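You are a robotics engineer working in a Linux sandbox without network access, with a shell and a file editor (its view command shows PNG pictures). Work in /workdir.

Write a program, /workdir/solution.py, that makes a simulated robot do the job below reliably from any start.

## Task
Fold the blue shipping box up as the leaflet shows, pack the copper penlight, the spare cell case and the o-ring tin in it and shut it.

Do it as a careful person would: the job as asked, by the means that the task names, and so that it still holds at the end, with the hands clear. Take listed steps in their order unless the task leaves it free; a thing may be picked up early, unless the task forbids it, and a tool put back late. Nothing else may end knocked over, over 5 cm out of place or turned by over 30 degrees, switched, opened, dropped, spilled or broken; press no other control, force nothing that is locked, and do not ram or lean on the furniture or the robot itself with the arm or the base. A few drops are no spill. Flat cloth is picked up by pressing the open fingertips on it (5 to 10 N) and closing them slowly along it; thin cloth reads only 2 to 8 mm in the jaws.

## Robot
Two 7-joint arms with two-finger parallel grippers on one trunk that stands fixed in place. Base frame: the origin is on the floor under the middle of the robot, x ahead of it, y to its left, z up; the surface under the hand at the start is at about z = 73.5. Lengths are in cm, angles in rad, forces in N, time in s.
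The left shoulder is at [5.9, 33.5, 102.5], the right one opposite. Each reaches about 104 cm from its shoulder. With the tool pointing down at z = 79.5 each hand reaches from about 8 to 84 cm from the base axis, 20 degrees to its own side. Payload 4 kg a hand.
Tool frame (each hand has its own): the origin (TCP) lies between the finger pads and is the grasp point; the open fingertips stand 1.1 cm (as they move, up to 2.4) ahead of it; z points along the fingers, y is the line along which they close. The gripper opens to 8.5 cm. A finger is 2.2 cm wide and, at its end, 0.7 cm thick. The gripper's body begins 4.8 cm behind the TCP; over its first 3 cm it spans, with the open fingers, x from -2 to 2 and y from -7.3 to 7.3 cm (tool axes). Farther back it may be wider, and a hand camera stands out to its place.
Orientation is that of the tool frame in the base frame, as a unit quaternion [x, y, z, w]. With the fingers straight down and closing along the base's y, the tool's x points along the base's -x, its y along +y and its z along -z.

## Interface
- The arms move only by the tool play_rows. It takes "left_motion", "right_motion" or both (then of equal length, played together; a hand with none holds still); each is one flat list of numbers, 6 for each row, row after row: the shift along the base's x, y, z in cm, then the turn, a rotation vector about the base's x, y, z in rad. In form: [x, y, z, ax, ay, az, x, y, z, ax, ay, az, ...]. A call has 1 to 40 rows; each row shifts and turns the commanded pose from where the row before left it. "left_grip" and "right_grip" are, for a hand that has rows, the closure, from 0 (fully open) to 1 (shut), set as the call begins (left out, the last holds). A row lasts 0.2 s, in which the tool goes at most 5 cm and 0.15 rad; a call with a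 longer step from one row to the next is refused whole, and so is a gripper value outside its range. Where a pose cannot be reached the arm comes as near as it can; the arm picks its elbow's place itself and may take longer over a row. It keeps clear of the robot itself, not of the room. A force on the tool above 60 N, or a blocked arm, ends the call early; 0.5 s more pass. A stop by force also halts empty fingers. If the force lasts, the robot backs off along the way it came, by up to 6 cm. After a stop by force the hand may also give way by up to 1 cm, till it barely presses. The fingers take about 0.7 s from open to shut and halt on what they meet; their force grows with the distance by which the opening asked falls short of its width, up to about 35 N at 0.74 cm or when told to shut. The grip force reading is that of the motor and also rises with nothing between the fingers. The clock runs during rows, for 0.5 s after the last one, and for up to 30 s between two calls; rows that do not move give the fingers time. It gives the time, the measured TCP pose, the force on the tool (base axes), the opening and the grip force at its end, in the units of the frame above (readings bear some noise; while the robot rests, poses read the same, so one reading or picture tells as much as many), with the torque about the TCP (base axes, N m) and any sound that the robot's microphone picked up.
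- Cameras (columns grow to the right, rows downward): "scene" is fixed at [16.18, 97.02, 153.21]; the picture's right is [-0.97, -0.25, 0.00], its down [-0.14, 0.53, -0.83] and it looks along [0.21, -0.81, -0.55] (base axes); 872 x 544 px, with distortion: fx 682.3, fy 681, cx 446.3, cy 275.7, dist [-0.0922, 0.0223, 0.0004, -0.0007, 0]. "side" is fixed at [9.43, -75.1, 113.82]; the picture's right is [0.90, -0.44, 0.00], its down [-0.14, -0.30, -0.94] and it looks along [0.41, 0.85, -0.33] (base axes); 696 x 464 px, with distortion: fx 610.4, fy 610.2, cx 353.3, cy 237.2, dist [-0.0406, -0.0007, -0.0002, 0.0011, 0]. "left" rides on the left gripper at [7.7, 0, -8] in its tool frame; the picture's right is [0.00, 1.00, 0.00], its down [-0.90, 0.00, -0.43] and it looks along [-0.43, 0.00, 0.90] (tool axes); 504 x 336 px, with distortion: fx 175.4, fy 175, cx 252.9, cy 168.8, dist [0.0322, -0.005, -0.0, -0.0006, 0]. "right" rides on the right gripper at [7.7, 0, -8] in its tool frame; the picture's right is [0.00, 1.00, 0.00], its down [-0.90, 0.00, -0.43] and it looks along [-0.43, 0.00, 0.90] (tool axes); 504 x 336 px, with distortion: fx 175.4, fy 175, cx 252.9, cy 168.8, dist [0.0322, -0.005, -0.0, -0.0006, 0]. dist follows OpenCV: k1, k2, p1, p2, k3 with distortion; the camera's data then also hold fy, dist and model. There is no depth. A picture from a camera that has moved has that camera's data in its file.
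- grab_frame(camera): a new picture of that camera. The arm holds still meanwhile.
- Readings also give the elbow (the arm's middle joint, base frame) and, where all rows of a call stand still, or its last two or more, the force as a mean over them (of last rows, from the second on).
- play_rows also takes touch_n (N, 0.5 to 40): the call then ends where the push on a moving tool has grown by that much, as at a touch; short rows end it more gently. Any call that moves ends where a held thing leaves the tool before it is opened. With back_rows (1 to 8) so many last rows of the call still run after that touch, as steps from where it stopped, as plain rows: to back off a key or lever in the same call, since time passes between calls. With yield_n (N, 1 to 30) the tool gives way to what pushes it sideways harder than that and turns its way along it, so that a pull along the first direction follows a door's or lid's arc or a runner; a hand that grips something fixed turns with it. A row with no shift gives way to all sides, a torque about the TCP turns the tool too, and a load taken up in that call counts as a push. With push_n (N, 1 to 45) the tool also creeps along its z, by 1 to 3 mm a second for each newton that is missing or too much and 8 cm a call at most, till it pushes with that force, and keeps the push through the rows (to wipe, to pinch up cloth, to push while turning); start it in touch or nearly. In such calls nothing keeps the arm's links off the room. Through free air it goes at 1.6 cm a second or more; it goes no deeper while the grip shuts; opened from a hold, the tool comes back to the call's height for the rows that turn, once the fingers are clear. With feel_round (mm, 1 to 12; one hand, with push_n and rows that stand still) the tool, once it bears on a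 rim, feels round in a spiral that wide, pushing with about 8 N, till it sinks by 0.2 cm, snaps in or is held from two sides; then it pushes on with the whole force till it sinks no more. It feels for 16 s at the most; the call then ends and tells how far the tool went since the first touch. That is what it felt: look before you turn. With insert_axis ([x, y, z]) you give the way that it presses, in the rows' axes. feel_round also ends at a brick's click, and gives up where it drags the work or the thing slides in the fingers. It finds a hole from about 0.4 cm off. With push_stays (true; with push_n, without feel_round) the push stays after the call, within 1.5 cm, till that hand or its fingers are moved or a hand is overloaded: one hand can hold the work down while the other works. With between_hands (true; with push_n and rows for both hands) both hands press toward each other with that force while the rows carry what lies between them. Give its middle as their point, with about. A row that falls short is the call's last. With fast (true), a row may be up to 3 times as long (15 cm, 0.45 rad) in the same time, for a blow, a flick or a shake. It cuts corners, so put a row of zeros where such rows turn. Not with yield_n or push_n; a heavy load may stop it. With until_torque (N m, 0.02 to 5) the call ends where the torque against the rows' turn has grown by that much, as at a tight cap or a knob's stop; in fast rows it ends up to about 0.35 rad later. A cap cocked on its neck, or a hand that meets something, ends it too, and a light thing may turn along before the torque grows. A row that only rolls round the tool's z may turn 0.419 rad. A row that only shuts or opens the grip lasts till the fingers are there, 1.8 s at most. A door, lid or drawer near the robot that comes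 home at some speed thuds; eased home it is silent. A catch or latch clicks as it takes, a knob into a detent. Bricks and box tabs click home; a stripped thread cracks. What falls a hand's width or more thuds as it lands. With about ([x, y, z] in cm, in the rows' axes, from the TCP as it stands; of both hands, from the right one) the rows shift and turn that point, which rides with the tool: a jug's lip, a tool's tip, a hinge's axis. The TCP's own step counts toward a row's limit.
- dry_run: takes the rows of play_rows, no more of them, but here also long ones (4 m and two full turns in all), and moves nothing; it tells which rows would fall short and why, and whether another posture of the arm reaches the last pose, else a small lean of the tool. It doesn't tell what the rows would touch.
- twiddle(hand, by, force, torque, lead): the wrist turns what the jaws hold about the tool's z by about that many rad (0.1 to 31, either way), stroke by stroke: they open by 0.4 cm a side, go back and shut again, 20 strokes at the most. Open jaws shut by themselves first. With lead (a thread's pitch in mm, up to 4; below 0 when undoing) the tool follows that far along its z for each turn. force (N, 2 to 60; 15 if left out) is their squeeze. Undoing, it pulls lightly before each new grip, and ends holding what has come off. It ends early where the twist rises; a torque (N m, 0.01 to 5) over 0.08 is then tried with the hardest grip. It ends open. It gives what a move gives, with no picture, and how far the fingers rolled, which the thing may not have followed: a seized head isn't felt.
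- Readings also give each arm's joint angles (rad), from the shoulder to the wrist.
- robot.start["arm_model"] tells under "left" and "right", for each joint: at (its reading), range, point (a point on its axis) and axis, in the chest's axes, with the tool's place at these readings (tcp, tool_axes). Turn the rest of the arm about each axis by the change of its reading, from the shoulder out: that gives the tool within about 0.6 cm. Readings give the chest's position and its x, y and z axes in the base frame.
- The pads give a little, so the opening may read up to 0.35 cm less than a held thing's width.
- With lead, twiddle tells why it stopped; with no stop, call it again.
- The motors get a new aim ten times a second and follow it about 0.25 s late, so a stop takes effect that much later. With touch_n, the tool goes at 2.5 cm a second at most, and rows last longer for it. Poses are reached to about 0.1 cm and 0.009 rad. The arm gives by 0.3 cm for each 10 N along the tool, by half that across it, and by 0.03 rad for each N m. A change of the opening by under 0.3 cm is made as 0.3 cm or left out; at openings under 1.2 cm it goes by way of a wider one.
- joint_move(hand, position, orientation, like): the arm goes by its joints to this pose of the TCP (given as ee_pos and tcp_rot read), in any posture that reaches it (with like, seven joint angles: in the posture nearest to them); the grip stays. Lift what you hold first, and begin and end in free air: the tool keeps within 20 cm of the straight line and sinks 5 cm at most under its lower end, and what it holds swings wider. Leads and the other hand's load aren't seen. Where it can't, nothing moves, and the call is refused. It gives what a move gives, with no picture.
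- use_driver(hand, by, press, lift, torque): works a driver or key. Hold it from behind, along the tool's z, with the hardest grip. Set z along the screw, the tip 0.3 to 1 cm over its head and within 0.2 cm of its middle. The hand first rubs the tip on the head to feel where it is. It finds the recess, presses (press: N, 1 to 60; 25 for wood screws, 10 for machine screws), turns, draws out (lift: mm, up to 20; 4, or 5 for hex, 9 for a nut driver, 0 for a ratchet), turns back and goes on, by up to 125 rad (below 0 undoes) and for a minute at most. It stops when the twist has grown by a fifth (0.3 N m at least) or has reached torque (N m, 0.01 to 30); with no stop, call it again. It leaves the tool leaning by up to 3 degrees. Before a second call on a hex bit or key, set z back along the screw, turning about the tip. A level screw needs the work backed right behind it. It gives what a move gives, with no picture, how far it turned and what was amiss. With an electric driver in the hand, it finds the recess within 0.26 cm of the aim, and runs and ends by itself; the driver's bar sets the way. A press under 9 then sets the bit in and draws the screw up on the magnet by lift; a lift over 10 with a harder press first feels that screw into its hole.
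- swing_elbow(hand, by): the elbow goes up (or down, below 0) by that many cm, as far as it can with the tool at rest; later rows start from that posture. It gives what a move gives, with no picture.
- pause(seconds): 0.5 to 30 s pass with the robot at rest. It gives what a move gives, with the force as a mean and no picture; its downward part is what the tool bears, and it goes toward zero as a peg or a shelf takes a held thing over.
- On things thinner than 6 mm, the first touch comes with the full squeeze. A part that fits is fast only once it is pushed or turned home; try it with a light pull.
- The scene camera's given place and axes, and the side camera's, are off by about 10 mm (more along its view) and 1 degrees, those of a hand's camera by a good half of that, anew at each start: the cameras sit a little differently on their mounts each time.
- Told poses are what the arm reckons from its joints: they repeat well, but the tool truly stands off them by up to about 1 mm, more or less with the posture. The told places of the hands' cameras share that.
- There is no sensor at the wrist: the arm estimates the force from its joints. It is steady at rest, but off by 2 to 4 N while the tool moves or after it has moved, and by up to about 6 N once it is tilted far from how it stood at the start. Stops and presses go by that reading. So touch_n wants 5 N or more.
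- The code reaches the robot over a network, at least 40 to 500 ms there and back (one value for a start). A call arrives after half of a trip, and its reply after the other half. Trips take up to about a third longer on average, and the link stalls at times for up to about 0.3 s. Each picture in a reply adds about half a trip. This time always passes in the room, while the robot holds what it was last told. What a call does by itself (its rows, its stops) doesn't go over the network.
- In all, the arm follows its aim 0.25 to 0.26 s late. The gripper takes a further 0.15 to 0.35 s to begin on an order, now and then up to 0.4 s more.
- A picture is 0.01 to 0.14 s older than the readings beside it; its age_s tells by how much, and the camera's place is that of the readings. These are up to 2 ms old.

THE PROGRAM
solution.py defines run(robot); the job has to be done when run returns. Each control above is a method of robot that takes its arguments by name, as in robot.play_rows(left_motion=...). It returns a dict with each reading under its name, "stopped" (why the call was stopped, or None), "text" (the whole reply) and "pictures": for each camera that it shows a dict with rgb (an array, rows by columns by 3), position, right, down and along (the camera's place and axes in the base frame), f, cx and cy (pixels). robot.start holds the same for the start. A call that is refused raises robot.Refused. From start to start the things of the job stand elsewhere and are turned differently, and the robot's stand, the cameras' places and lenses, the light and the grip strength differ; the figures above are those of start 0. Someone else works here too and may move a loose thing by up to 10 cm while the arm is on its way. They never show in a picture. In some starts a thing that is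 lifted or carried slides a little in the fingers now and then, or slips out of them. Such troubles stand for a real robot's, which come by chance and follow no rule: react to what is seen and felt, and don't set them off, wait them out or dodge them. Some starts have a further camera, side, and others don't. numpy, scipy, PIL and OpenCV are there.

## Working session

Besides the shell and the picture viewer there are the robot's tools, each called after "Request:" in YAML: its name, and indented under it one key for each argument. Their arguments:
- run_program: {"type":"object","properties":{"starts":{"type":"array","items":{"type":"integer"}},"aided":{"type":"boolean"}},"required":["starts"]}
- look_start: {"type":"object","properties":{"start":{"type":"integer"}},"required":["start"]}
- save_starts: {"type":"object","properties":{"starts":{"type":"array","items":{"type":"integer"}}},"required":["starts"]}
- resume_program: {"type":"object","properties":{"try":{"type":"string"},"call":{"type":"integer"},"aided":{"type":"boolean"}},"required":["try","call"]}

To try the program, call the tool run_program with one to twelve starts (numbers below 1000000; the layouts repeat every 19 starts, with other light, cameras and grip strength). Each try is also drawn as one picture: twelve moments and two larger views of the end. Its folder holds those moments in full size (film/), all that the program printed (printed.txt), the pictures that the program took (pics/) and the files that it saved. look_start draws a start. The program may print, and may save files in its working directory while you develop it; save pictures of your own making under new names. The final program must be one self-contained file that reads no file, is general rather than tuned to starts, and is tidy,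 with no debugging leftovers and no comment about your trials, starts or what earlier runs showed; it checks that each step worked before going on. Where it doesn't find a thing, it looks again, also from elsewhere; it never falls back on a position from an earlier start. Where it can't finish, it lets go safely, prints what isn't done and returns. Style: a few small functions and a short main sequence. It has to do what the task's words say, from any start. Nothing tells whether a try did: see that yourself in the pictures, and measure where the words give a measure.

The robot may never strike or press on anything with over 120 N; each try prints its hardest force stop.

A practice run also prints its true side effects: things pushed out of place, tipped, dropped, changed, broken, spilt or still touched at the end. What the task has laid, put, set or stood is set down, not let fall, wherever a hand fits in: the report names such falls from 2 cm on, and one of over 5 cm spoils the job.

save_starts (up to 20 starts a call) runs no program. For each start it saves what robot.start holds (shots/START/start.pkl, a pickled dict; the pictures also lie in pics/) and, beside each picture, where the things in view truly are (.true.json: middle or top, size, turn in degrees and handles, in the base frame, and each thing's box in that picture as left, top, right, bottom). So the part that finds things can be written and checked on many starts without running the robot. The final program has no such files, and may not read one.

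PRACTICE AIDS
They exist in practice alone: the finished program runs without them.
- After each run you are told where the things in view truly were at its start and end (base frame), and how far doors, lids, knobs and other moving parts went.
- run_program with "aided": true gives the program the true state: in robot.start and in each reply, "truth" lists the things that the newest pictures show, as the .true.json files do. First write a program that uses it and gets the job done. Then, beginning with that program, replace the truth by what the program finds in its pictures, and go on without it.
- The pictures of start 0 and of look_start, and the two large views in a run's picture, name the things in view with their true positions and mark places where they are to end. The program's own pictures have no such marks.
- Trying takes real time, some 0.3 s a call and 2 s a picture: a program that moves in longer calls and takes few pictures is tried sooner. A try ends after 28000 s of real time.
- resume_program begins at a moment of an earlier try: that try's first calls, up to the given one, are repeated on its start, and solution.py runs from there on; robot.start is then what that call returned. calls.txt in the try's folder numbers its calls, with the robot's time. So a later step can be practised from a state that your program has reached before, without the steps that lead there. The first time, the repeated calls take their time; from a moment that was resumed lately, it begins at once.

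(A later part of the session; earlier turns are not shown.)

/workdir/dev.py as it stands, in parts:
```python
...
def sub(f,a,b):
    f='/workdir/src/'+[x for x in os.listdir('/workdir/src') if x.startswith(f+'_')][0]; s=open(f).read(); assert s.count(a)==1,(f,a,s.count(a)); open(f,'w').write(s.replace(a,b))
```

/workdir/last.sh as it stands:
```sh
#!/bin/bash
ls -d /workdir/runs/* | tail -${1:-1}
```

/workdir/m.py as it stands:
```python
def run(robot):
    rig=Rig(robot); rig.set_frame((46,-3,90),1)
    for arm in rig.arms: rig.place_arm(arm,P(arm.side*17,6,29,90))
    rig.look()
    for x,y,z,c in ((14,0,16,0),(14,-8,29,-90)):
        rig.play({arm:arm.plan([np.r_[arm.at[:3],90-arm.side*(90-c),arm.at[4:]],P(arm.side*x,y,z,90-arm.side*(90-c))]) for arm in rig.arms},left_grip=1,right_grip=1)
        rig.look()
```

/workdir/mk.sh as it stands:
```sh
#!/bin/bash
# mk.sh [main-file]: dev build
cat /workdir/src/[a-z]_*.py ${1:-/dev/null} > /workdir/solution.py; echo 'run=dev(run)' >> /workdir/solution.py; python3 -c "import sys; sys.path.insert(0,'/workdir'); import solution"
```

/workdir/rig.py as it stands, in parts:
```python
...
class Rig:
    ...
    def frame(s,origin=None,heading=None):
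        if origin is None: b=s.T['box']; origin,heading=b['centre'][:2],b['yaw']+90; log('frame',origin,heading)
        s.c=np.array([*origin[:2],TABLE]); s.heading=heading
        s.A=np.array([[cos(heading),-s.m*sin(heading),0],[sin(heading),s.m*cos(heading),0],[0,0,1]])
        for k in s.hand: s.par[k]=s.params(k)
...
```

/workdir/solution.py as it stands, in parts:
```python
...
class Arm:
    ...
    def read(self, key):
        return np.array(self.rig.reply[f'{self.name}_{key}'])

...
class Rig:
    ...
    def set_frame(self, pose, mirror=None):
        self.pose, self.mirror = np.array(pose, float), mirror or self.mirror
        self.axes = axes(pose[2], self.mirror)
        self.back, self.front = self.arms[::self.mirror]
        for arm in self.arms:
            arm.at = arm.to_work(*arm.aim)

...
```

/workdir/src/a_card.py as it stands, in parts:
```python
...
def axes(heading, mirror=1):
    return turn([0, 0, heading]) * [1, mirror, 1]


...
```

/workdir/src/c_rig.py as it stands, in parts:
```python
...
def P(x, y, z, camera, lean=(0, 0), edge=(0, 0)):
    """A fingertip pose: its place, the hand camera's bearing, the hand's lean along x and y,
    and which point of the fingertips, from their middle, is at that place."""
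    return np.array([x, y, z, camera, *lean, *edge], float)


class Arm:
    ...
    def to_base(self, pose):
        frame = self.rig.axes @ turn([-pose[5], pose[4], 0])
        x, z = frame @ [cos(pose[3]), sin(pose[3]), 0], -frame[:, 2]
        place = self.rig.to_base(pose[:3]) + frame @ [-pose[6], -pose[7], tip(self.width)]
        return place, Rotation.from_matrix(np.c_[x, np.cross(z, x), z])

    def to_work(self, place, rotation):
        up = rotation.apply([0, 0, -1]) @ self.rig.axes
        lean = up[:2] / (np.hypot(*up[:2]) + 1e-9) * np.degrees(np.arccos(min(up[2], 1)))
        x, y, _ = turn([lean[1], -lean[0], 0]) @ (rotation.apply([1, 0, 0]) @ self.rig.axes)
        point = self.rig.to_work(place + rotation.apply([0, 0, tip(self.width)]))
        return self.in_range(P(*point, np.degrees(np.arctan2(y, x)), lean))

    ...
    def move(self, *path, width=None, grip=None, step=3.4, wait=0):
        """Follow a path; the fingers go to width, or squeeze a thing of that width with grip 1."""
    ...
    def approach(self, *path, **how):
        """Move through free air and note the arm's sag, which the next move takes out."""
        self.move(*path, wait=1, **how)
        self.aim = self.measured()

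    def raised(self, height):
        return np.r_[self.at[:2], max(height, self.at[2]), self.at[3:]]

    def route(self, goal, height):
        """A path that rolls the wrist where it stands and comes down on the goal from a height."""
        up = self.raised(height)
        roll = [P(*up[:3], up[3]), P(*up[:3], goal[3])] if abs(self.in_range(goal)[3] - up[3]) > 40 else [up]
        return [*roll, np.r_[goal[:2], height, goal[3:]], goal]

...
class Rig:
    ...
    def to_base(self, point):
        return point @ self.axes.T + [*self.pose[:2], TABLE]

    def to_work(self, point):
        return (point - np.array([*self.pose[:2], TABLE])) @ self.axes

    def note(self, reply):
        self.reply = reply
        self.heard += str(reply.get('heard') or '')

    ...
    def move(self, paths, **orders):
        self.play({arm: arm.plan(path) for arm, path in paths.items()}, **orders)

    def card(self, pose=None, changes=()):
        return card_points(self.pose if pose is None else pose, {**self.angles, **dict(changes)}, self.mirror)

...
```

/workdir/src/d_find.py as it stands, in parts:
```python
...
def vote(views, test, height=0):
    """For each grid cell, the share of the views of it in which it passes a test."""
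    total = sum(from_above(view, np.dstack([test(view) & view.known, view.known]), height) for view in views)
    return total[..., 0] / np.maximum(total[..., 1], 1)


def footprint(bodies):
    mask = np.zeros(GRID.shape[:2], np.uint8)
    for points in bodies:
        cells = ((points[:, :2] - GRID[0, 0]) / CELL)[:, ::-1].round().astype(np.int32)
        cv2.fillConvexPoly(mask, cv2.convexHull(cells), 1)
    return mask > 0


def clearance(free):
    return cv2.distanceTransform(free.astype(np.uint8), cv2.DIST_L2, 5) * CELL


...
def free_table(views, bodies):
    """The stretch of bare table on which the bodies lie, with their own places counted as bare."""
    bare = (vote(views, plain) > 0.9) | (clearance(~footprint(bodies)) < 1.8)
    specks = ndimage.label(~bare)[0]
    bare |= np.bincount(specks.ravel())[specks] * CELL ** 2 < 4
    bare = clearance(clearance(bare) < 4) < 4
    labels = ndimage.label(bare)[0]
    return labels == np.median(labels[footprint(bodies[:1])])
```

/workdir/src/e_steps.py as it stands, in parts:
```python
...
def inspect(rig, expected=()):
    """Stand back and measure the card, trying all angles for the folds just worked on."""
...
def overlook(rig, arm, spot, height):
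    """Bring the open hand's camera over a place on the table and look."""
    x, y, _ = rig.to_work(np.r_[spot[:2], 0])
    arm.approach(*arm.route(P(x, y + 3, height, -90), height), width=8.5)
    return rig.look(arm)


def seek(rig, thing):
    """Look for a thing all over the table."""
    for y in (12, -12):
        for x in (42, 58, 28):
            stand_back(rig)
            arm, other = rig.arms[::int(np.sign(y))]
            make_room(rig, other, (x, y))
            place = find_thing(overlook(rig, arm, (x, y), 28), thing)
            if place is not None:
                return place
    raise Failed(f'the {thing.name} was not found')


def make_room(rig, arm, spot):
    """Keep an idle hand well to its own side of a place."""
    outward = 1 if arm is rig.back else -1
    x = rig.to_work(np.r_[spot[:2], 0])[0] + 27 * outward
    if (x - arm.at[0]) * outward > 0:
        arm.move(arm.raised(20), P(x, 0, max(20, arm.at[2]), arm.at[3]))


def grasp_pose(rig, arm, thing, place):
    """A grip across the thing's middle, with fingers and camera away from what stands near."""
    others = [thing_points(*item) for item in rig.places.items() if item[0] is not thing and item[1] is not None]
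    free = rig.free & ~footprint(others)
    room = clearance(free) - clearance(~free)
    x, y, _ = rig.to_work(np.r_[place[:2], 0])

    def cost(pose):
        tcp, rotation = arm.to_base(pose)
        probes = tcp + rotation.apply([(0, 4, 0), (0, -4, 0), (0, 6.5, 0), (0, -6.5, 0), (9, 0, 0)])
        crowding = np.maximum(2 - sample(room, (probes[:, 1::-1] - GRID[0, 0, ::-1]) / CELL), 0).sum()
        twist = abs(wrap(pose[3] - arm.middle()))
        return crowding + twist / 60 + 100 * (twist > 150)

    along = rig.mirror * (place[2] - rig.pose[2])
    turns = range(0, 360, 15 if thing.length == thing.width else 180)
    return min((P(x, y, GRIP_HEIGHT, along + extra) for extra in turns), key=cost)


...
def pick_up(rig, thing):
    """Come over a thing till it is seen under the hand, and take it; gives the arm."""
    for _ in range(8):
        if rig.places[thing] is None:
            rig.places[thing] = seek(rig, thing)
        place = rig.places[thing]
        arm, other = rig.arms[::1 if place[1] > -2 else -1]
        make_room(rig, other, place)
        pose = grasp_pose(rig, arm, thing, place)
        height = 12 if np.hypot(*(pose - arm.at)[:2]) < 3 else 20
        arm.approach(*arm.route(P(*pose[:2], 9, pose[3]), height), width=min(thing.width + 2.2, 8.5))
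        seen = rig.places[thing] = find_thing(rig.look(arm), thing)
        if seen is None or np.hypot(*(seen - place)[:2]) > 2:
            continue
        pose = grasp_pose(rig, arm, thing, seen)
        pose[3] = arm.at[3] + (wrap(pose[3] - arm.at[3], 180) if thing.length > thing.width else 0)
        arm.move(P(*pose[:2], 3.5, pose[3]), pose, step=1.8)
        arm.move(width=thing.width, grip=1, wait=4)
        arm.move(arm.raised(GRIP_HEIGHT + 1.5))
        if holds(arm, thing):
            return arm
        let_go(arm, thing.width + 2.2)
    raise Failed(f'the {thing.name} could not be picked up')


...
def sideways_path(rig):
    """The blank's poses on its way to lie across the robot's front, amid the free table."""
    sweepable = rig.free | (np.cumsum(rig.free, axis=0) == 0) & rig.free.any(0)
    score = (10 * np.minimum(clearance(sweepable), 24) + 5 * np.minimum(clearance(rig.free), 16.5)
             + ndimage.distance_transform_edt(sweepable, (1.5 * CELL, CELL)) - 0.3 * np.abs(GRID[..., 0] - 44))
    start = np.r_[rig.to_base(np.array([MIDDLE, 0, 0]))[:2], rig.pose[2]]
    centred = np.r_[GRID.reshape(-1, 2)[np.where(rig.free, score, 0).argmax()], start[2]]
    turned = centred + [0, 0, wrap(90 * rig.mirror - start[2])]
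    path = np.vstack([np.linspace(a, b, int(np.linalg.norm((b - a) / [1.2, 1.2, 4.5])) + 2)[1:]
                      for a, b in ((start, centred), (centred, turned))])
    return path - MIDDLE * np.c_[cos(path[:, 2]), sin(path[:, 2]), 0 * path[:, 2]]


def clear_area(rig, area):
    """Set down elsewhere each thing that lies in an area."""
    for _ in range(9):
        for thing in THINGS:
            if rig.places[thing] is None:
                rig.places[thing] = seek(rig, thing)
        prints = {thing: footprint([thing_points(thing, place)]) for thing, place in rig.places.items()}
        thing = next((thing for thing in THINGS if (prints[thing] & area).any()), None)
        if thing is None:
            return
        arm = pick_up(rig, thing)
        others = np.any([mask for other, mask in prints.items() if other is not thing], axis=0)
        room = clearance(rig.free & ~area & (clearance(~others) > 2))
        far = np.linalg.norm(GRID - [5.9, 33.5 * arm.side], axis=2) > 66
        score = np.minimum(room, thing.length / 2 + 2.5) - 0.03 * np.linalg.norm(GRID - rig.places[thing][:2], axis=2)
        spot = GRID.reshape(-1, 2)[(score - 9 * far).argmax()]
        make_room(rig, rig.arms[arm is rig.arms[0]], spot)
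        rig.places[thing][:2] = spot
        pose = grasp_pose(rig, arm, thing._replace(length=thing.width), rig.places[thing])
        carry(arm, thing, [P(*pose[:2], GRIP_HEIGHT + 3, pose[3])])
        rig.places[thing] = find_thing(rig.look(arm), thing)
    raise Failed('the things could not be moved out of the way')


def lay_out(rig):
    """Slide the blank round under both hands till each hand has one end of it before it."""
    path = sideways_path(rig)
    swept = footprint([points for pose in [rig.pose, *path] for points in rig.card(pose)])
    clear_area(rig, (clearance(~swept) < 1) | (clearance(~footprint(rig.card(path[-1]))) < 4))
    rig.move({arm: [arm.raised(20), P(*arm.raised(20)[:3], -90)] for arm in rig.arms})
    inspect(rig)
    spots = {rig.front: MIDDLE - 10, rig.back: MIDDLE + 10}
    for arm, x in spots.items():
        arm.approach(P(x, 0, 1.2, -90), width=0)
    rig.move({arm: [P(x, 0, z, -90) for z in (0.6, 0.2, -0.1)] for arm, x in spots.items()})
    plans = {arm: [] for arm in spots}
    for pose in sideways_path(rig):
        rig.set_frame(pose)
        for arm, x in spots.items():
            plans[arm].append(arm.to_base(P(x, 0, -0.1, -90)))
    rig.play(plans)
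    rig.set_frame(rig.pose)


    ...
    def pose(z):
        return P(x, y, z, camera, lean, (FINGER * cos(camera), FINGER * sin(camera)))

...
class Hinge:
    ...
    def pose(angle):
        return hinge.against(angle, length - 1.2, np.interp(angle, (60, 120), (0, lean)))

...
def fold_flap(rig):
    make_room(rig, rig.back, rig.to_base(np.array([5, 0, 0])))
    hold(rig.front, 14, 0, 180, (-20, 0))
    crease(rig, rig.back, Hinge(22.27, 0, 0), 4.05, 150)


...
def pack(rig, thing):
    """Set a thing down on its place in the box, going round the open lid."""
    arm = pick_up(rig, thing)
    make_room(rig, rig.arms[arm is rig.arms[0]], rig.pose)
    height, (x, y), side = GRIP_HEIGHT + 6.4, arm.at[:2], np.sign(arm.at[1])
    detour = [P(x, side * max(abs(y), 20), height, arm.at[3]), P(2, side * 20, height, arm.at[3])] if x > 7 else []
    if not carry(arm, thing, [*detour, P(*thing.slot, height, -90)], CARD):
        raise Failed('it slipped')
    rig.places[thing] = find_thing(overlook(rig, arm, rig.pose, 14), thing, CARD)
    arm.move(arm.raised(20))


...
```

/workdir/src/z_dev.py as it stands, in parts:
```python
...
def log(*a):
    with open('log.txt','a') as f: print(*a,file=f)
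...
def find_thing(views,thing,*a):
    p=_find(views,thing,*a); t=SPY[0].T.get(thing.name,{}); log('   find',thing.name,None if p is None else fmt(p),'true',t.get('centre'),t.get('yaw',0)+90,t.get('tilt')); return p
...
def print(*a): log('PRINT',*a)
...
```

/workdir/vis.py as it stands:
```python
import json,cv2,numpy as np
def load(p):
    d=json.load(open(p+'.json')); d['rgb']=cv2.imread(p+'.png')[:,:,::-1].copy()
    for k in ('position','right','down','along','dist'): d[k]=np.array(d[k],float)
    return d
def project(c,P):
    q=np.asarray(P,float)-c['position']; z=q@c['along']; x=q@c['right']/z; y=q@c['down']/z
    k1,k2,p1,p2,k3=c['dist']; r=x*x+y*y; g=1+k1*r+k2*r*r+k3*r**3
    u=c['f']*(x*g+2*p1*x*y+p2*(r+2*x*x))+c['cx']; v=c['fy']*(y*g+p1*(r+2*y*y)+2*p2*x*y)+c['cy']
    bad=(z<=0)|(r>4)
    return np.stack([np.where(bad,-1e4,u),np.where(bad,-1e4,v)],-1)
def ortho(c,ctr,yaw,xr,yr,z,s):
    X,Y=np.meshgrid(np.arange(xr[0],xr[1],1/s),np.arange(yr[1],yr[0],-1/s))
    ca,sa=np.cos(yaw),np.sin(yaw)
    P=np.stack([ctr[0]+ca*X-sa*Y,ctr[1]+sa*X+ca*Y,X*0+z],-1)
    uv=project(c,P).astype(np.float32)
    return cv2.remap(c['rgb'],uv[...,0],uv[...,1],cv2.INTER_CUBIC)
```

View /tmp/m.png

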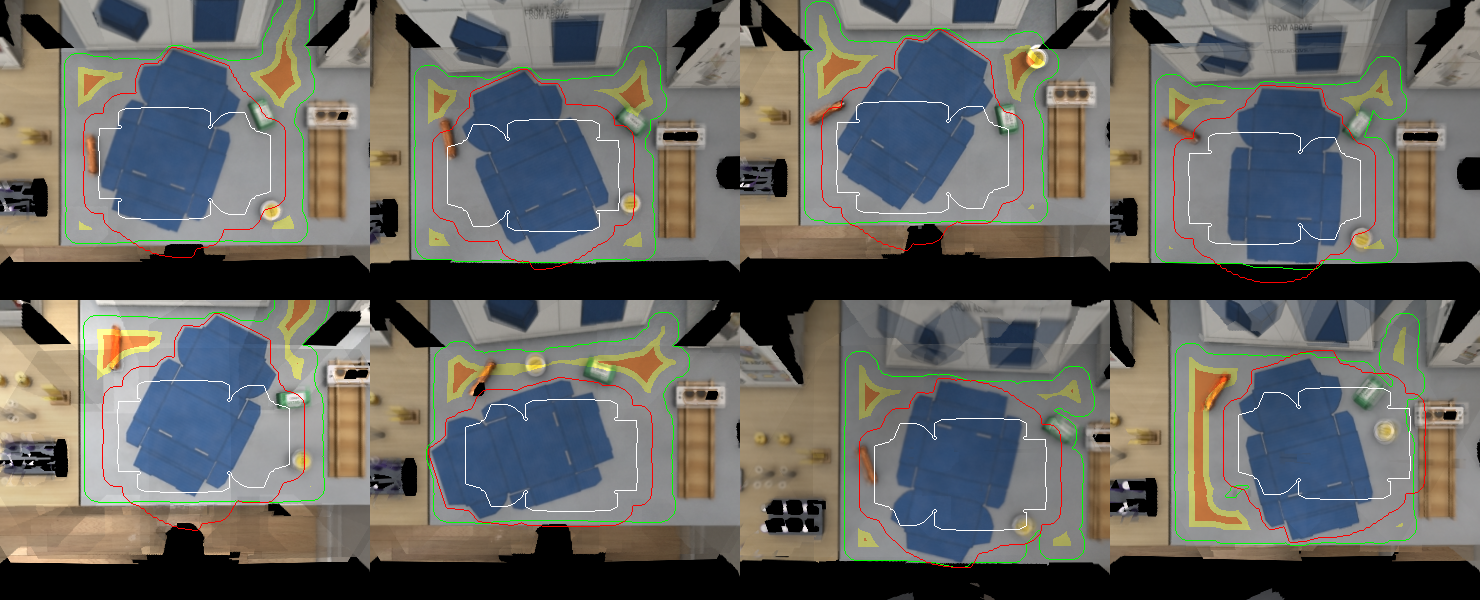

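```bash
cd /workdir && python3 - <<'EOF'
from dev import *
sub('d','''    bare = (vote(views, plain) > 0.9) | (clearance(~footprint(bodies)) < 1.8)
    specks = ndimage.label(~bare)[0]
    bare |= np.bincount(specks.ravel())[specks] * CELL ** 2 < 4
''','''    share = np.maximum(vote(views, plain), clearance(~footprint(bodies)) < 2)
    bare = ~ndimage.binary_propagation(ndimage.binary_opening(share < 0.4), mask=share < 0.9)
''')
sub('e','''    clear_area(rig, (clearance(~swept) < 1) | (clearance(~footprint(rig.card(path[-1]))) < 4))
''','''    lanes = [np.array([(x, y) for x in xs for y in (half, -half)]) @ axes(path[-1, 2])[:2, :2].T + path[-1, :2]
             for xs, half in (((-13, 15), 18), ((-21, 26), 6))]
    clear_area(rig, (clearance(~swept) < 1.2) | footprint(lanes))
''')
EOF
python3 t4.py runs/033_start{0,1,2,6,8,10,15} runs/034* | cut -d'|' -f3-; ./mk.sh
```

```text
 [-0.11 -0.1   0.2 ] | [  0.05  -0.33 -18.  ] [ 44.    3.6 270. ]
 [-0.11 -0.15  0.4 ] | [ 0.03 -0.2  -4.  ] [41.   -0.85 90.  ]
 [ -0.62  -0.25 -13.  ] | [-0.05 -0.17 14.  ] [44.  -1.1 90. ]
 [-0.08  0.06 -1.54] | [ 0.05 -0.15 16.  ] [ 45.5   4.1 270. ]
 [ 0.22  0.81 19.2 ] | [ -0.08  -0.08 -67.  ] [ 37.75   8.6  270.  ]
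 [ 0.02 -0.06 -1.19] | [  0.03  -0.1  -85.  ] [ 50.75  -1.15 270.  ]
 [0.05 0.03 1.57] | [  0.08   0.05 -31.  ] [46.   -5.35 90.  ]
 [-0.38 -0.4   0.31] | [-0.12 -0.03 69.  ] [ 41.  -15.6  90. ]
 [ 0.17 -0.09  0.34] | [ 0.11 -0.06 59.  ] [44.  -6.1 90. ]
```

Request:
run_program:
  starts: [26,20]
  aided: true

```text
start 26: the program crashed; ended at 3 s after 1 calls; force stops 0; side effects: none; picture: runs/035_start26/film.png
truly, at the start (base frame, cm): blue shipping box middle [44.4, -1.7, 73.6], turned -91.0 degrees; copper penlight middle [54.6, 16.9, 74.5], turned 6.0 degrees; blue shipping box inside top [44.5, -1.7, 73.8], turned -91.0 degrees; spare cell case middle [58.6, -24.8, 74.4], turned -50.0 degrees; o-ring tin middle [32.0, -28.5, 74.4], turned -46.0 degrees; lamp thumb nut middle [46.5, -55.0, 82.3], turned -90.0 degrees; burnt board middle [55.5, -41.5, 74.9], turned -90.0 degrees; ribbed parts rest middle [45.0, -41.5, 74.1], turned -90.0 degrees; front frame middle [46.5, -60.0, 81.1], turned -90.0 degrees; cover pane middle [46.5, -60.0, 80.4], turned -90.0 degrees; reflector block middle [46.5, -60.0, 79.2], turned -90.0 degrees; spacer plate middle [46.5, -60.0, 78.0], turned -90.0 degrees; new board middle [46.5, -60.0, 77.5], turned -90.0 degrees; blue shipping box left side middle [44.6, 9.9, 73.6], turned to 0.0 degrees (shut 90.0, open 0.0); blue shipping box left back ear middle [53.1, 9.7, 73.6], turned to 0.0 degrees (shut 90.0, open 0.0); blue shipping box right back ear middle [52.6, -13.4, 73.6], turned to 0.0 degrees (shut 90.0, open 0.0)
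truly, at the end (base frame, cm): blue shipping box middle [44.4, -1.7, 73.6], turned -91.0 degrees; copper penlight middle [54.6, 16.9, 74.5], turned 6.0 degrees; blue shipping box inside top [44.5, -1.7, 73.8], turned -91.0 degrees; spare cell case middle [58.6, -24.8, 74.4], turned -50.0 degrees; o-ring tin middle [32.0, -28.5, 74.4], turned -46.0 degrees; lamp thumb nut middle [46.5, -55.0, 82.3], turned -90.0 degrees; burnt board middle [55.5, -41.5, 74.9], turned -90.0 degrees; ribbed parts rest middle [45.0, -41.5, 74.1], turned -90.0 degrees; front frame middle [46.5, -60.0, 81.1], turned -90.0 degrees; cover pane middle [46.5, -60.0, 80.4], turned -90.0 degrees; blue shipping box left front ear middle [35.9, 10.0, 73.6], turned to -0.0 degrees (shut 90.0, open 0.0); blue shipping box left side middle [44.6, 9.9, 73.6], turned to 0.0 degrees (shut 90.0, open 0.0); reflector block middle [46.5, -60.0, 79.2], turned -90.0 degrees; pack cell middle [37.6, 30.8, 77.1], turned -90.0 degrees; spacer plate middle [46.5, -60.0, 78.0], turned -90.0 degrees; new board middle [46.5, -60.0, 77.5], turned -90.0 degrees
truly, parts that move: blue shipping box left side turns from 90 (shut) to 0 (open) degrees: 0 at the start, 0 to 0 on the way, 0 at the end; blue shipping box left back ear turns from 90 (shut) to 0 (open) degrees: 0 at the start, 0 to 0 on the way, 0 at the end; blue shipping box right back ear turns from 90 (shut) to 0 (open) degrees: 0 at the start, 0 to 0 on the way, 0 at the end; blue shipping box left front ear turns from 90 (shut) to 0 (open) degrees: -0 at the start, -0 to -0 on the way, -0 at the end
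Traceback (most recent call last):
  File "solution.py", line 982, in wrapped
    try: main(SPY[0])
         ~~~~^^^^^^^^
  File "solution.py", line 899, in run
    survey(rig)
    ~~~~~~^^^^^
  File "solution.py", line 454, in survey
    rig.place_arm(arm, P(arm.side * 17, 6, 29, 90))
    ~~~~~~~~~~~~~^^^^^^^^^^^^^^^^^^^^^^^^^^^^^^^^^^
  File "solution.py", line 337, in place_arm
    self.note(self.robot.joint_move(hand=arm.name, position=place.tolist(), orientation=rotation.as_quat().tolist(),
              ~~~~~~~~~~~~~~~~~~~~~^^^^^^^^^^^^^^^^^^^^^^^^^^^^^^^^^^^^^^^^^^^^^^^^^^^^^^^^^^^^^^^^^^^^^^^^^^^^^^^^^
  File "solution.py", line 952, in call
    log(t,s.state())
    ~~~^^^^^^^^^^^^^
  File "solution.py", line 911, in log
    with open('log.txt','a') as f: print(*a,file=f)
                                   ~~~~~^^^^^^^^^^^
TypeError: print() got an unexpected keyword argument 'file'

During handling of the above exception, another exception occurred:

Traceback (most recent call last):
  File "solution.py", line 983, in wrapped
    except Exception: log(traceback.format_exc()[-900:])
                      ~~~^^^^^^^^^^^^^^^^^^^^^^^^^^^^^^^
  File "solution.py", line 911, in log
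    with open('log.txt','a') as f: print(*a,file=f)
                                   ~~~~~^^^^^^^^^^^
TypeError: print() got an unexpected keyword argument 'file'

start 20: the program crashed; ended at 2 s after 1 calls; force stops 0; side effects: none; picture: runs/035_start20/film.png
truly, at the start (base frame, cm): blue shipping box middle [40.0, 2.0, 73.6], turned -66.0 degrees; copper penlight middle [50.3, 24.7, 74.5], turned -78.0 degrees; blue shipping box inside top [40.1, 2.1, 73.8], turned -66.0 degrees; spare cell case middle [54.3, -20.0, 74.4], turned -41.0 degrees; o-ring tin middle [34.1, -19.3, 74.4], turned 94.0 degrees; blue shipping box left lid wing middle [51.2, 18.4, 73.6], turned to 0.0 degrees (shut 90.0, open 0.0); blue shipping box left back ear middle [43.1, 16.0, 73.6], turned to 0.0 degrees (shut 90.0, open 0.0); blue shipping box lid middle [55.2, 8.7, 73.6], turned to -0.0 degrees (shut 90.0, open 0.0); blue shipping box lid flap middle [62.1, 11.8, 73.6], turned to 0.0 degrees (shut 90.0, open 0.0); blue shipping box back wall middle [47.8, 5.5, 73.6], turned to -0.0 degrees (shut 90.0, open 0.0); burnt board middle [50.5, -31.5, 74.9], turned -90.0 degrees; yellow fuse middle [45.5, 39.5, 75.6], turned -90.0 degrees; blue shipping box left side middle [35.3, 12.6, 73.6], turned to 0.0 degrees (shut 90.0, open 0.0); blue shipping box right side middle [44.6, -8.6, 73.6], turned to 0.0 degrees (shut 90.0, open 0.0); fuse stand middle [45.5, 39.5, 74.2], turned -90.0 degrees; blue shipping box right back ear middle [52.4, -5.1, 73.6], turned to 0.0 degrees (shut 90.0, open 0.0)
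truly, at the end (base frame, cm): blue shipping box middle [40.0, 2.0, 73.6], turned -66.0 degrees; copper penlight middle [50.3, 24.7, 74.5], turned -78.0 degrees; blue shipping box inside top [40.1, 2.1, 73.8], turned -66.0 degrees; spare cell case middle [54.3, -20.0, 74.4], turned -41.0 degrees; o-ring tin middle [34.1, -19.3, 74.4], turned 94.0 degrees; blue shipping box left back ear middle [43.1, 16.0, 73.6], turned to 0.0 degrees (shut 90.0, open 0.0); blue shipping box left side middle [35.3, 12.6, 73.6], turned to 0.0 degrees (shut 90.0, open 0.0); burnt board middle [50.5, -31.5, 74.9], turned -90.0 degrees; blue shipping box right side middle [44.6, -8.6, 73.6], turned to 0.0 degrees (shut 90.0, open 0.0); blue shipping box back wall middle [47.8, 5.5, 73.6], turned to -0.0 degrees (shut 90.0, open 0.0); blue shipping box left lid wing middle [51.2, 18.4, 73.6], turned to 0.0 degrees (shut 90.0, open 0.0); blue shipping box right back ear middle [52.4, -5.1, 73.6], turned to 0.0 degrees (shut 90.0, open 0.0); blue shipping box left front ear middle [27.3, 9.0, 73.6], turned to -0.0 degrees (shut 90.0, open 0.0); ribbed parts rest middle [40.0, -31.5, 74.1], turned -90.0 degrees; blue shipping box right front ear middle [36.6, -12.1, 73.6], turned to -0.0 degrees (shut 90.0, open 0.0); lamp thumb nut middle [41.5, -45.0, 82.3], turned -90.0 degrees
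truly, parts that move: blue shipping box left lid wing turns from 90 (shut) to 0 (open) degrees: 0 at the start, 0 to 0 on the way, 0 at the end; blue shipping box left back ear turns from 90 (shut) to 0 (open) degrees: 0 at the start, 0 to 0 on the way, 0 at the end; blue shipping box lid turns from 90 (shut) to 0 (open) degrees: -0 at the start, -0 to -0 on the way, -0 at the end; blue shipping box lid flap turns from 90 (shut) to 0 (open) degrees: 0 at the start, 0 to 0 on the way, 0 at the end; blue shipping box back wall turns from 90 (shut) to 0 (open) degrees: -0 at the start, -0 to -0 on the way, -0 at the end; blue shipping box left side turns from 90 (shut) to 0 (open) degrees: 0 at the start, 0 to 0 on the way, 0 at the end; blue shipping box right side turns from 90 (shut) to 0 (open) degrees: 0 at the start, 0 to 0 on the way, 0 at the end; blue shipping box right back ear turns from 90 (shut) to 0 (open) degrees: 0 at the start, 0 to 0 on the way, 0 at the end
Traceback (most recent call last):
  File "solution.py", line 982, in wrapped
    try: main(SPY[0])
         ~~~~^^^^^^^^
  File "solution.py", line 899, in run
    survey(rig)
    ~~~~~~^^^^^
  File "solution.py", line 454, in survey
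    rig.place_arm(arm, P(arm.side * 17, 6, 29, 90))
    ~~~~~~~~~~~~~^^^^^^^^^^^^^^^^^^^^^^^^^^^^^^^^^^
  File "solution.py", line 337, in place_arm
    self.note(self.robot.joint_move(hand=arm.name, position=place.tolist(), orientation=rotation.as_quat().tolist(),
              ~~~~~~~~~~~~~~~~~~~~~^^^^^^^^^^^^^^^^^^^^^^^^^^^^^^^^^^^^^^^^^^^^^^^^^^^^^^^^^^^^^^^^^^^^^^^^^^^^^^^^^
  File "solution.py", line 952, in call
    log(t,s.state())
    ~~~^^^^^^^^^^^^^
  File "solution.py", line 911, in log
    with open('log.txt','a') as f: print(*a,file=f)
                                   ~~~~~^^^^^^^^^^^
TypeError: print() got an unexpected keyword argument 'file'

During handling of the above exception, another exception occurred:

Traceback (most recent call last):
  File "solution.py", line 983, in wrapped
    except Exception: log(traceback.format_exc()[-900:])
                      ~~~^^^^^^^^^^^^^^^^^^^^^^^^^^^^^^^
  File "solution.py", line 911, in log
    with open('log.txt','a') as f: print(*a,file=f)
                                   ~~~~~^^^^^^^^^^^
TypeError: print() got an unexpected keyword argument 'file'
```

```bash
cd /workdir && python3 - <<'EOF'
from dev import *
sub('z',"print(*a,file=f)","f.write(' '.join(map(str,a))+'\\n')")
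EOF
cat >> src/z_dev.py <<'EOF'
import zlib,base64
STEP=[0]; RESUME=None; STOP=99; TRIES=[9]
_attempt=attempt; _survey=survey; _inspect=inspect
def survey(rig):
    if RESUME is None: return _survey(rig)
    S=pickle.loads(zlib.decompress(base64.b64decode(RESUME)))
    rig.angles,rig.free,rig.heard=S['angles'],S['free'],S['heard']; rig.places=dict(zip(THINGS,S['places']))
    for a,m,w in zip(rig.arms,S['mounts'],S['widths']): a.mount[:]=m; a.width=w
    rig.set_frame(S['pose'],S['mirror']); rig.skip=S['step']; rig.robot.n=S['n']
def attempt(rig,what,step,*a,**k):
    STEP[0]+=1
    if STEP[0]<getattr(rig,'skip',0): return
    if STEP[0]>STOP: raise SystemError('stop')
    log(f'== step {STEP[0]} call {rig.robot.n}',what)
    S=dict(step=STEP[0],n=rig.robot.n,angles=rig.angles,free=rig.free,heard=rig.heard,places=[rig.places[t] for t in THINGS],mounts=[a.mount for a in rig.arms],widths=[a.width for a in rig.arms],pose=rig.pose,mirror=rig.mirror)
    open(f'state{STEP[0]}.txt','w').write(base64.b64encode(zlib.compress(pickle.dumps(S))).decode())
    n=[0]
    def counted():
        n[0]+=1
        if n[0]>TRIES[0]: raise SystemError('no more tries')
        step()
    return _attempt(rig,what,counted,*a,**k)
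EOF
cat > res.py <<'EOF'
# res.py rundir step [stop] [tries]: build solution.py resuming at that step
import sys,pickle,zlib,base64,os
t=open(f'/workdir/runs/{sys.argv[1]}/state{sys.argv[2]}.txt').read(); S=pickle.loads(zlib.decompress(base64.b64decode(t)))
extra=open('/workdir/extra.py').read() if len(sys.argv)>5 else ''
open('/workdir/m.py','w').write(f'RESUME="{t}"\nSTOP={sys.argv[3] if len(sys.argv)>3 else 99}\nTRIES[0]={sys.argv[4] if len(sys.argv)>4 else 9}\n'+extra)
os.system('/workdir/mk.sh /workdir/m.py'); print('resume',sys.argv[1],'call',S['n'])
EOF
echo 'TRIES[0]=1' > m.py; ./mk.sh m.py
```

```text
(no output)
```

Request:
run_program:
  starts: [26]
  aided: true

```text
start 26: the program ran to its end; ended at 41 s after 12 calls; force stops 0; side effects: none; picture: runs/036_start26/film.png
truly, at the start (base frame, cm): blue shipping box middle [44.4, -1.7, 73.6], turned -91.0 degrees; copper penlight middle [54.6, 16.9, 74.5], turned 6.0 degrees; blue shipping box inside top [44.5, -1.7, 73.8], turned -91.0 degrees; spare cell case middle [58.6, -24.8, 74.4], turned -50.0 degrees; o-ring tin middle [32.0, -28.5, 74.4], turned -46.0 degrees; lamp thumb nut middle [46.5, -55.0, 82.3], turned -90.0 degrees; burnt board middle [55.5, -41.5, 74.9], turned -90.0 degrees; ribbed parts rest middle [45.0, -41.5, 74.1], turned -90.0 degrees; front frame middle [46.5, -60.0, 81.1], turned -90.0 degrees; cover pane middle [46.5, -60.0, 80.4], turned -90.0 degrees; reflector block middle [46.5, -60.0, 79.2], turned -90.0 degrees; spacer plate middle [46.5, -60.0, 78.0], turned -90.0 degrees; new board middle [46.5, -60.0, 77.5], turned -90.0 degrees; blue shipping box left side middle [44.6, 9.9, 73.6], turned to 0.0 degrees (shut 90.0, open 0.0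); blue shipping box left back ear middle [53.1, 9.7, 73.6], turned to 0.0 degrees (shut 90.0, open 0.0); blue shipping box right back ear middle [52.6, -13.4, 73.6], turned to 0.0 degrees (shut 90.0, open 0.0)
truly, at the end (base frame, cm): blue shipping box middle [44.4, -1.7, 73.6], turned -91.0 degrees; copper penlight middle [54.6, 16.9, 74.5], turned 6.0 degrees; blue shipping box inside top [44.5, -1.7, 73.8], turned -91.0 degrees; spare cell case middle [58.6, -24.8, 74.4], turned -50.0 degrees; o-ring tin middle [32.0, -28.5, 74.4], turned -46.0 degrees; blue shipping box lid middle [61.0, -2.0, 73.6], turned to -0.0 degrees (shut 90.0, open 0.0); blue shipping box lid flap middle [68.6, -2.2, 73.6], turned to 0.0 degrees (shut 90.0, open 0.0); blue shipping box back wall middle [52.9, -1.9, 73.6], turned to -0.0 degrees (shut 90.0, open 0.0); leaflet middle [82.3, 0.2, 86.8], turned -86.0 degrees; blue shipping box right lid wing middle [61.0, -12.5, 73.6], turned to 0.0 degrees (shut 90.0, open 0.0); blue shipping box left lid wing middle [61.5, 8.4, 73.6], turned to 0.0 degrees (shut 90.0, open 0.0); blue shipping box front wall middle [35.8, -1.5, 73.6], turned to -0.0 degrees (shut 90.0, open 0.0); blue shipping box left side middle [44.6, 9.9, 73.6], turned to 0.0 degrees (shut 90.0, open 0.0); blue shipping box right back ear middle [52.6, -13.4, 73.6], turned to 0.0 degrees (shut 90.0, open 0.0); blue shipping box left back ear middle [53.1, 9.7, 73.6], turned to 0.0 degrees (shut 90.0, open 0.0); blue shipping box left front ear middle [35.9, 10.0, 73.6], turned to -0.0 degrees (shut 90.0, open 0.0)
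truly, parts that move: blue shipping box left side turns from 90 (shut) to 0 (open) degrees: 0 at the start, 0 to 0 on the way, 0 at the end; blue shipping box left back ear turns from 90 (shut) to 0 (open) degrees: 0 at the start, 0 to 0 on the way, 0 at the end; blue shipping box right back ear turns from 90 (shut) to 0 (open) degrees: 0 at the start, 0 to 0 on the way, 0 at the end; blue shipping box left front ear turns from 90 (shut) to 0 (open) degrees: -0 at the start, -0 to -0 on the way, -0 at the end; blue shipping box right side turns from 90 (shut) to 0 (open) degrees: 0 at the start, 0 to 0 on the way, 0 at the end; blue shipping box right front ear turns from 90 (shut) to 0 (open) degrees: -0 at the start, -0 to -0 on the way, -0 at the end; blue shipping box front wall turns from 90 (shut) to 0 (open) degrees: -0 at the start, -0 to -0 on the way, -0 at the end; blue shipping box left lid wing turns from 90 (shut) to 0 (open) degrees: 0 at the start, 0 to 0 on the way, 0 at the end
```

```bash
cd /workdir; grep -v ' look [lr] | $' $(./last.sh)/log.txt | cut -c1-170 | head -120
```

```text
[1] 2s survey b:17.00,6.01,28.98 F -1,-1,-0 w8.5 J -0.15,0.32,-0.88,1.63,0.25,1.31,2.37 | box 1.3,1.6 -91
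[2] 18s survey f:-17.04,5.99,28.97 F -1,0,0 w8.5 J -0.36,0.26,-0.92,1.70,0.21,1.29,2.55 | 
[5] 23s survey b:16.98,-0.01,19.06 F -0,-1,-1 w8.5 f:-16.99,-0.00,19.02 F -3,-0,-2 w8.5 | 
[8] 28s survey b:14.03,-8.05,28.97 F -2,-0,-2 w8.5 f:-13.97,-8.00,29.01 F -0,-1,-0 w8.5 | 
   fit 44.25,-1.80,-0.99 1.22,0.45,-0.26,-0.05,-0.28,-0.20,-0.13,0.02,0.41,0.40,0.60,-0.28 met 0.99
   find copper penlight 54.41,16.99,97.13 true [54.6, 16.9, 74.5] 96.0 0
   find spare cell case 58.59,-24.75,40.24 true [58.6, -24.8, 74.4] 40.0 0
   find o-ring tin 31.88,-28.75,90.00 true [32.0, -28.5, 74.4] 44.0 0
== step 1 call 10 lay the blank out
[11] 34s make_room b:23.65,7.36,29.01 F -1,2,-0 w8.5 J 0.41,1.07,0.92,0.12,-0.87,1.99,-0.30 !! right hand out of reach, approached as far as the arm can: row 7 (row 7: jo
PRINT lay the blank out: right hand out of reach, approached as far as the arm can
[12] 41s stand_back f:-3.31,-4.83,23.39 F 1,1,-2 w8.5 b:17.99,0.04,20.03 F -1,2,-3 w8.5 !! left hand out of reach, approached as far as the arm can: row 7 (row 7: the arm
^^^^^^^^^^^^^^^^^^^^^^^^
  File "solution.py", line 1006, in attempt
    return _attempt(rig,what,counted,*a,**k)
  File "solution.py", line 512, in attempt
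    inspect(rig, expected)
    ~~~~~~~^^^^^^^^^^^^^^^
  File "solution.py", line 492, in inspect
    stand_back(rig)
    ~~~~~~~~~~^^^^^
  File "solution.py", line 477, in stand_back
    rig.move({arm: [arm.raised(12), P(x, 0, 20, arm.at[3])] for arm, x in ((rig.front, -11), (rig.back, 18))})
    ~~~~~~~~^^^^^^^^^^^^^^^^^^^^^^^^^^^^^^^^^^^^^^^^^^^^^^^^^^^^^^^^^^^^^^^^^^^^^^^^^^^^^^^^^^^^^^^^^^^^^^^^^^
  File "solution.py", line 327, in move
    self.play({arm: arm.plan(path) for arm, path in paths.items()}, **orders)
    ~~~~~~~~~^^^^^^^^^^^^^^^^^^^^^^^^^^^^^^^^^^^^^^^^^^^^^^^^^^^^^^^^^^^^^^^^
  File "solution.py", line 322, in play
    raise Failed(stopped)
<run_path>.Failed: left hand out of reach, approached as far as the arm can
```

```bash
cd /workdir && head -3 $(./last.sh)/calls.txt | cut -c1-300; python3 - <<'EOF'
from dev import *
sub('c','''    def note(self, reply):''','''    def above(self, spot, height, camera):
        """An upright pose over a place given in the base frame."""
        return P(*self.to_work(np.r_[spot[:2], 0])[:2], height, camera)

    def ahead(self):
        """The bearing that points away from the robot."""
        return -self.mirror * self.pose[2]

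    def middle(self):
        return self.to_base(np.array([MIDDLE, 0, 0]))[:2]

    def other(self, arm):
        return self.arms[arm is self.arms[0]]

    def note(self, reply):''')
sub('e',"    rig.move({arm: [arm.raised(12), P(x, 0, 20, arm.at[3])] for arm, x in ((rig.front, -11), (rig.back, 18))})",
"    rig.move({arm: [arm.raised(12), rig.above(rig.middle() + [0, 15 * arm.side], 20, arm.at[3])] for arm in rig.arms})")
sub('e','''    x, y, _ = rig.to_work(np.r_[spot[:2], 0])
    arm.approach(*arm.route(P(x, y + 3, height, -90), height), width=8.5)''','''    make_room(rig, arm, spot)
    arm.approach(*arm.route(rig.above((spot[0] - 3, spot[1]), height, rig.ahead()), height), width=8.5)''')
sub('e','''            arm, other = rig.arms[::int(np.sign(y))]
            make_room(rig, other, (x, y))
            place = find_thing(overlook(rig, arm, (x, y), 28), thing)''','''            place = find_thing(overlook(rig, rig.arms[y < 0], (x, y), 28), thing)''')
sub('e','''    """Keep an idle hand well to its own side of a place."""
    outward = 1 if arm is rig.back else -1
    x = rig.to_work(np.r_[spot[:2], 0])[0] + 27 * outward
    if (x - arm.at[0]) * outward > 0:
        arm.move(arm.raised(20), P(x, 0, max(20, arm.at[2]), arm.at[3]))''','''    """Send the other hand well to its own side of a place where this one is to work."""
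    idle = rig.other(arm)
    if (idle.aim[0][1] - spot[1]) * idle.side < 25:
        idle.move(idle.raised(20), rig.above((44, spot[1] + 28 * idle.side), 22, idle.at[3]))''')
sub('e',"    x, y, _ = rig.to_work(np.r_[place[:2], 0])\n\n    def cost","\n    def cost")
sub('e',"(P(x, y, GRIP_HEIGHT, along + extra) for","(rig.above(place, GRIP_HEIGHT, along + extra) for")
sub('e','''        arm, other = rig.arms[::1 if place[1] > -2 else -1]
        make_room(rig, other, place)''','''        arm = rig.arms[int(place[1] < rig.middle()[1])]
        make_room(rig, arm, place)''')
sub('e',"make_room(rig, rig.arms[arm is rig.arms[0]], spot)","make_room(rig, arm, spot)")
sub('e',"make_room(rig, rig.arms[arm is rig.arms[0]], rig.pose)","make_room(rig, arm, rig.pose)")
sub('e',"make_room(rig, rig.back, rig.to_base(np.array([5, 0, 0])))","rig.back.move(*rig.back.route(P(29, 0, 12, 0), 12))")
sub('e',"np.r_[rig.to_base(np.array([MIDDLE, 0, 0]))[:2], rig.pose[2]]","np.r_[rig.middle(), rig.pose[2]]")
sub('e',"    rig.move({arm: [arm.raised(20), P(*arm.raised(20)[:3], -90)] for arm in rig.arms})\n    inspect(rig)\n","    inspect(rig)\n")
sub('e','''    for arm, x in spots.items():
        arm.approach(P(x, 0, 1.2, -90), width=0)''','''    rig.move({arm: arm.route(P(x, 0, 12, -90), 20) for arm, x in spots.items()})
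    for arm, x in spots.items():
        arm.approach(P(x, 0, 1.2, -90), width=0)''')
EOF
./mk.sh m.py; cat > lg.sh <<'EOF'
#!/bin/bash
d=${1:+/workdir/runs/$1}; grep -v ' look [lr] | $' ${d:-$(/workdir/last.sh)}/log.txt | cut -c1-${2:-260}
EOF
chmod +x lg.sh
```

```text
1 2.4 s joint_move
2 17.8 s joint_move
3 18.3 s grab_frame
```

Request:
run_program:
  starts: [26]
  aided: true

```text
start 26: the program ran to its end; ended at 84 s after 39 calls; force stops 0; side effects: none; picture: runs/037_start26/film.png
truly, at the start (base frame, cm): blue shipping box middle [44.4, -1.7, 73.6], turned -91.0 degrees; copper penlight middle [54.6, 16.9, 74.5], turned 6.0 degrees; blue shipping box inside top [44.5, -1.7, 73.8], turned -91.0 degrees; spare cell case middle [58.6, -24.8, 74.4], turned -50.0 degrees; o-ring tin middle [32.0, -28.5, 74.4], turned -46.0 degrees; lamp thumb nut middle [46.5, -55.0, 82.3], turned -90.0 degrees; burnt board middle [55.5, -41.5, 74.9], turned -90.0 degrees; ribbed parts rest middle [45.0, -41.5, 74.1], turned -90.0 degrees; front frame middle [46.5, -60.0, 81.1], turned -90.0 degrees; cover pane middle [46.5, -60.0, 80.4], turned -90.0 degrees; reflector block middle [46.5, -60.0, 79.2], turned -90.0 degrees; spacer plate middle [46.5, -60.0, 78.0], turned -90.0 degrees; new board middle [46.5, -60.0, 77.5], turned -90.0 degrees; blue shipping box left side middle [44.6, 9.9, 73.6], turned to 0.0 degrees (shut 90.0, open 0.0); blue shipping box left back ear middle [53.1, 9.7, 73.6], turned to 0.0 degrees (shut 90.0, open 0.0); blue shipping box right back ear middle [52.6, -13.4, 73.6], turned to 0.0 degrees (shut 90.0, open 0.0)
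truly, at the end (base frame, cm): blue shipping box middle [44.4, -1.7, 73.6], turned -91.0 degrees; copper penlight middle [59.8, 17.7, 74.5], turned 35.0 degrees; blue shipping box inside top [44.5, -1.7, 73.8], turned -91.0 degrees; spare cell case middle [62.9, -29.4, 74.4], turned -49.0 degrees; o-ring tin middle [32.0, -28.5, 74.4], turned -46.0 degrees; blue shipping box right back ear middle [52.6, -13.4, 73.6], turned to 0.0 degrees (shut 90.0, open 0.0); blue shipping box right side middle [44.1, -13.3, 73.6], turned to 0.0 degrees (shut 90.0, open 0.0); blue shipping box left back ear middle [53.1, 9.7, 73.6], turned to 0.0 degrees (shut 90.0, open 0.0); blue shipping box left side middle [44.6, 9.9, 73.6], turned to 0.0 degrees (shut 90.0, open 0.0); blue shipping box right lid wing middle [61.0, -12.5, 73.6], turned to 0.0 degrees (shut 90.0, open 0.0); yellow fuse middle [50.5, 29.5, 75.6], turned -90.0 degrees; blue shipping box left lid wing middle [61.5, 8.4, 73.6], turned to 0.0 degrees (shut 90.0, open 0.0); blue shipping box right front ear middle [35.4, -13.1, 73.6], turned to -0.0 degrees (shut 90.0, open 0.0); blue shipping box left front ear middle [35.9, 10.0, 73.6], turned to -0.0 degrees (shut 90.0, open 0.0); blue shipping box back wall middle [52.9, -1.9, 73.6], turned to -0.0 degrees (shut 90.0, open 0.0); fuse stand middle [50.5, 29.5, 74.2], turned -90.0 degrees
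truly, parts that move: blue shipping box left side turns from 90 (shut) to 0 (open) degrees: 0 at the start, 0 to 0 on the way, 0 at the end; blue shipping box left back ear turns from 90 (shut) to 0 (open) degrees: 0 at the start, 0 to 0 on the way, 0 at the end; blue shipping box right back ear turns from 90 (shut) to 0 (open) degrees: 0 at the start, 0 to 0 on the way, 0 at the end; blue shipping box left front ear turns from 90 (shut) to 0 (open) degrees: -0 at the start, -0 to -0 on the way, -0 at the end; blue shipping box right side turns from 90 (shut) to 0 (open) degrees: 0 at the start, 0 to 0 on the way, 0 at the end; blue shipping box right front ear turns from 90 (shut) to 0 (open) degrees: -0 at the start, -0 to -0 on the way, -0 at the end; blue shipping box front wall turns from 90 (shut) to 0 (open) degrees: -0 at the start, -0 to -0 on the way, -0 at the end; blue shipping box left lid wing turns from 90 (shut) to 0 (open) degrees: 0 at the start, 0 to 0 on the way, 0 at the end
```

```bash
cd /workdir; ./lg.sh | tail -n +9 | head -130
```

```text
== step 1 call 10 lay the blank out
[11] 36s pick_up f:9.86,-19.00,9.03 F 1,1,-0 w4.2 | box 0.1,-0.1 0
   find copper penlight 54.36,16.89,94.40 true [54.6, 16.9, 74.5] 96.0 0
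[13] 38s pick_up f:9.73,-18.80,0.61 F 1,0,-1 w4.2 | 
[14] 40s pick_up f:9.80,-18.80,0.60 F 1,1,-1 w2.3 | 
[15] 42s pick_up f:9.82,-18.78,2.09 F 2,2,-1 w2.3 | 
[16] 44s carry f:15.21,-19.80,3.55 F 2,1,-2 w2.3 | 
[17] 45s carry f:15.11,-19.76,1.68 F 1,0,-0 w2.3 | 
[18] 47s carry f:15.11,-19.78,0.61 F 1,0,1 w2.3 | 
[19] 49s let_go f:15.11,-19.78,0.54 F 1,1,-0 w3.2 | 
[20] 52s let_go f:15.14,-19.78,12.00 F 2,1,-1 w3.2 | 
   find copper penlight 59.55,17.70,124.99 true [59.8, 17.7, 74.5] 125.0 0
[22] 56s pick_up b:14.72,22.62,8.98 F -3,2,-0 w6.2 | 
   find spare cell case 58.36,-25.00,40.60 true [58.6, -24.8, 74.4] 40.0 0
[24] 59s pick_up b:14.48,22.97,0.68 F -2,1,-2 w6.2 | 
[25] 61s pick_up b:14.43,22.98,0.67 F -1,1,-2 w4.0 | 
[26] 62s pick_up b:14.48,22.98,2.18 F -0,3,-1 w4.0 | 
[27] 63s carry b:18.68,27.66,3.67 F -1,2,-2 w4.0 | 
[28] 65s carry b:18.80,27.65,1.64 F 1,2,-1 w4.0 | 
[29] 66s carry b:18.76,27.57,0.65 F -1,3,2 w4.0 | 
[30] 68s let_go b:18.74,27.60,0.46 F 1,-0,-2 w4.9 | 
[31] 70s let_go b:18.76,27.61,12.03 F 0,2,-1 w4.9 | 
   find spare cell case 62.56,-29.55,39.81 true [62.9, -29.4, 74.4] 41.0 0
[33] 74s stand_back f:4.55,-14.94,20.09 F 1,0,-1 w3.2 b:5.13,15.02,19.94 F 0,3,-1 w4.9 | 
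   fit 44.23,-1.83,-0.95  met 0.99
   err 0.16,-0.13 -0.1
[36] 80s lay_out f:-2.92,-3.46,20.04 F 1,1,-1 w3.2 b:14.84,-0.02,11.99 F -0,2,-1 w4.9 !! left hand out of reach, approached as far as the arm can: row 14 (row 14: the arm would meet the other arm; short by 1.2 cm and 0.0 rad) | 
PRINT lay the blank out: left hand out of reach, approached as far as the arm can
[37] 83s stand_back f:4.65,-15.07,19.98 F 1,1,0 w3.2 b:5.11,15.04,19.90 F -1,3,-1 w4.9 | 
   fit 44.24,-1.85,-0.94  met 0.99
   err 0.16,-0.16 -0.1
Traceback (most recent call last):
  File "solution.py", line 992, in wrapped
    try: main(SPY[0])
         ~~~~^^^^^^^^
  File "solution.py", line 910, in run
    attempt(rig, 'lay the blank out', lambda: lay_out(rig), good=lambda: abs(wrap(rig.pose[2] - 90, 180)) < 8)
    ~~~~~~~^^^^^^^^^^^^^^^^^^^^^^^^^^^^^^^^^^^^^^^^^^^^^^^^^^^^^^^^^^^^^^^^^^^^^^^^^^^^^^^^^^^^^^^^^^^^^^^^^^^
  File "solution.py", line 1016, in attempt
    return _attempt(rig,what,counted,*a,**k)
  File "solution.py", line 523, in attempt
    step()
    ~~~~^^
  File "solution.py", line 1014, in counted
    if n[0]>TRIES[0]: raise SystemError('no more tries')
                      ^^^^^^^^^^^^^^^^^^^^^^^^^^^^^^^^^^
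SystemError: no more tries
```

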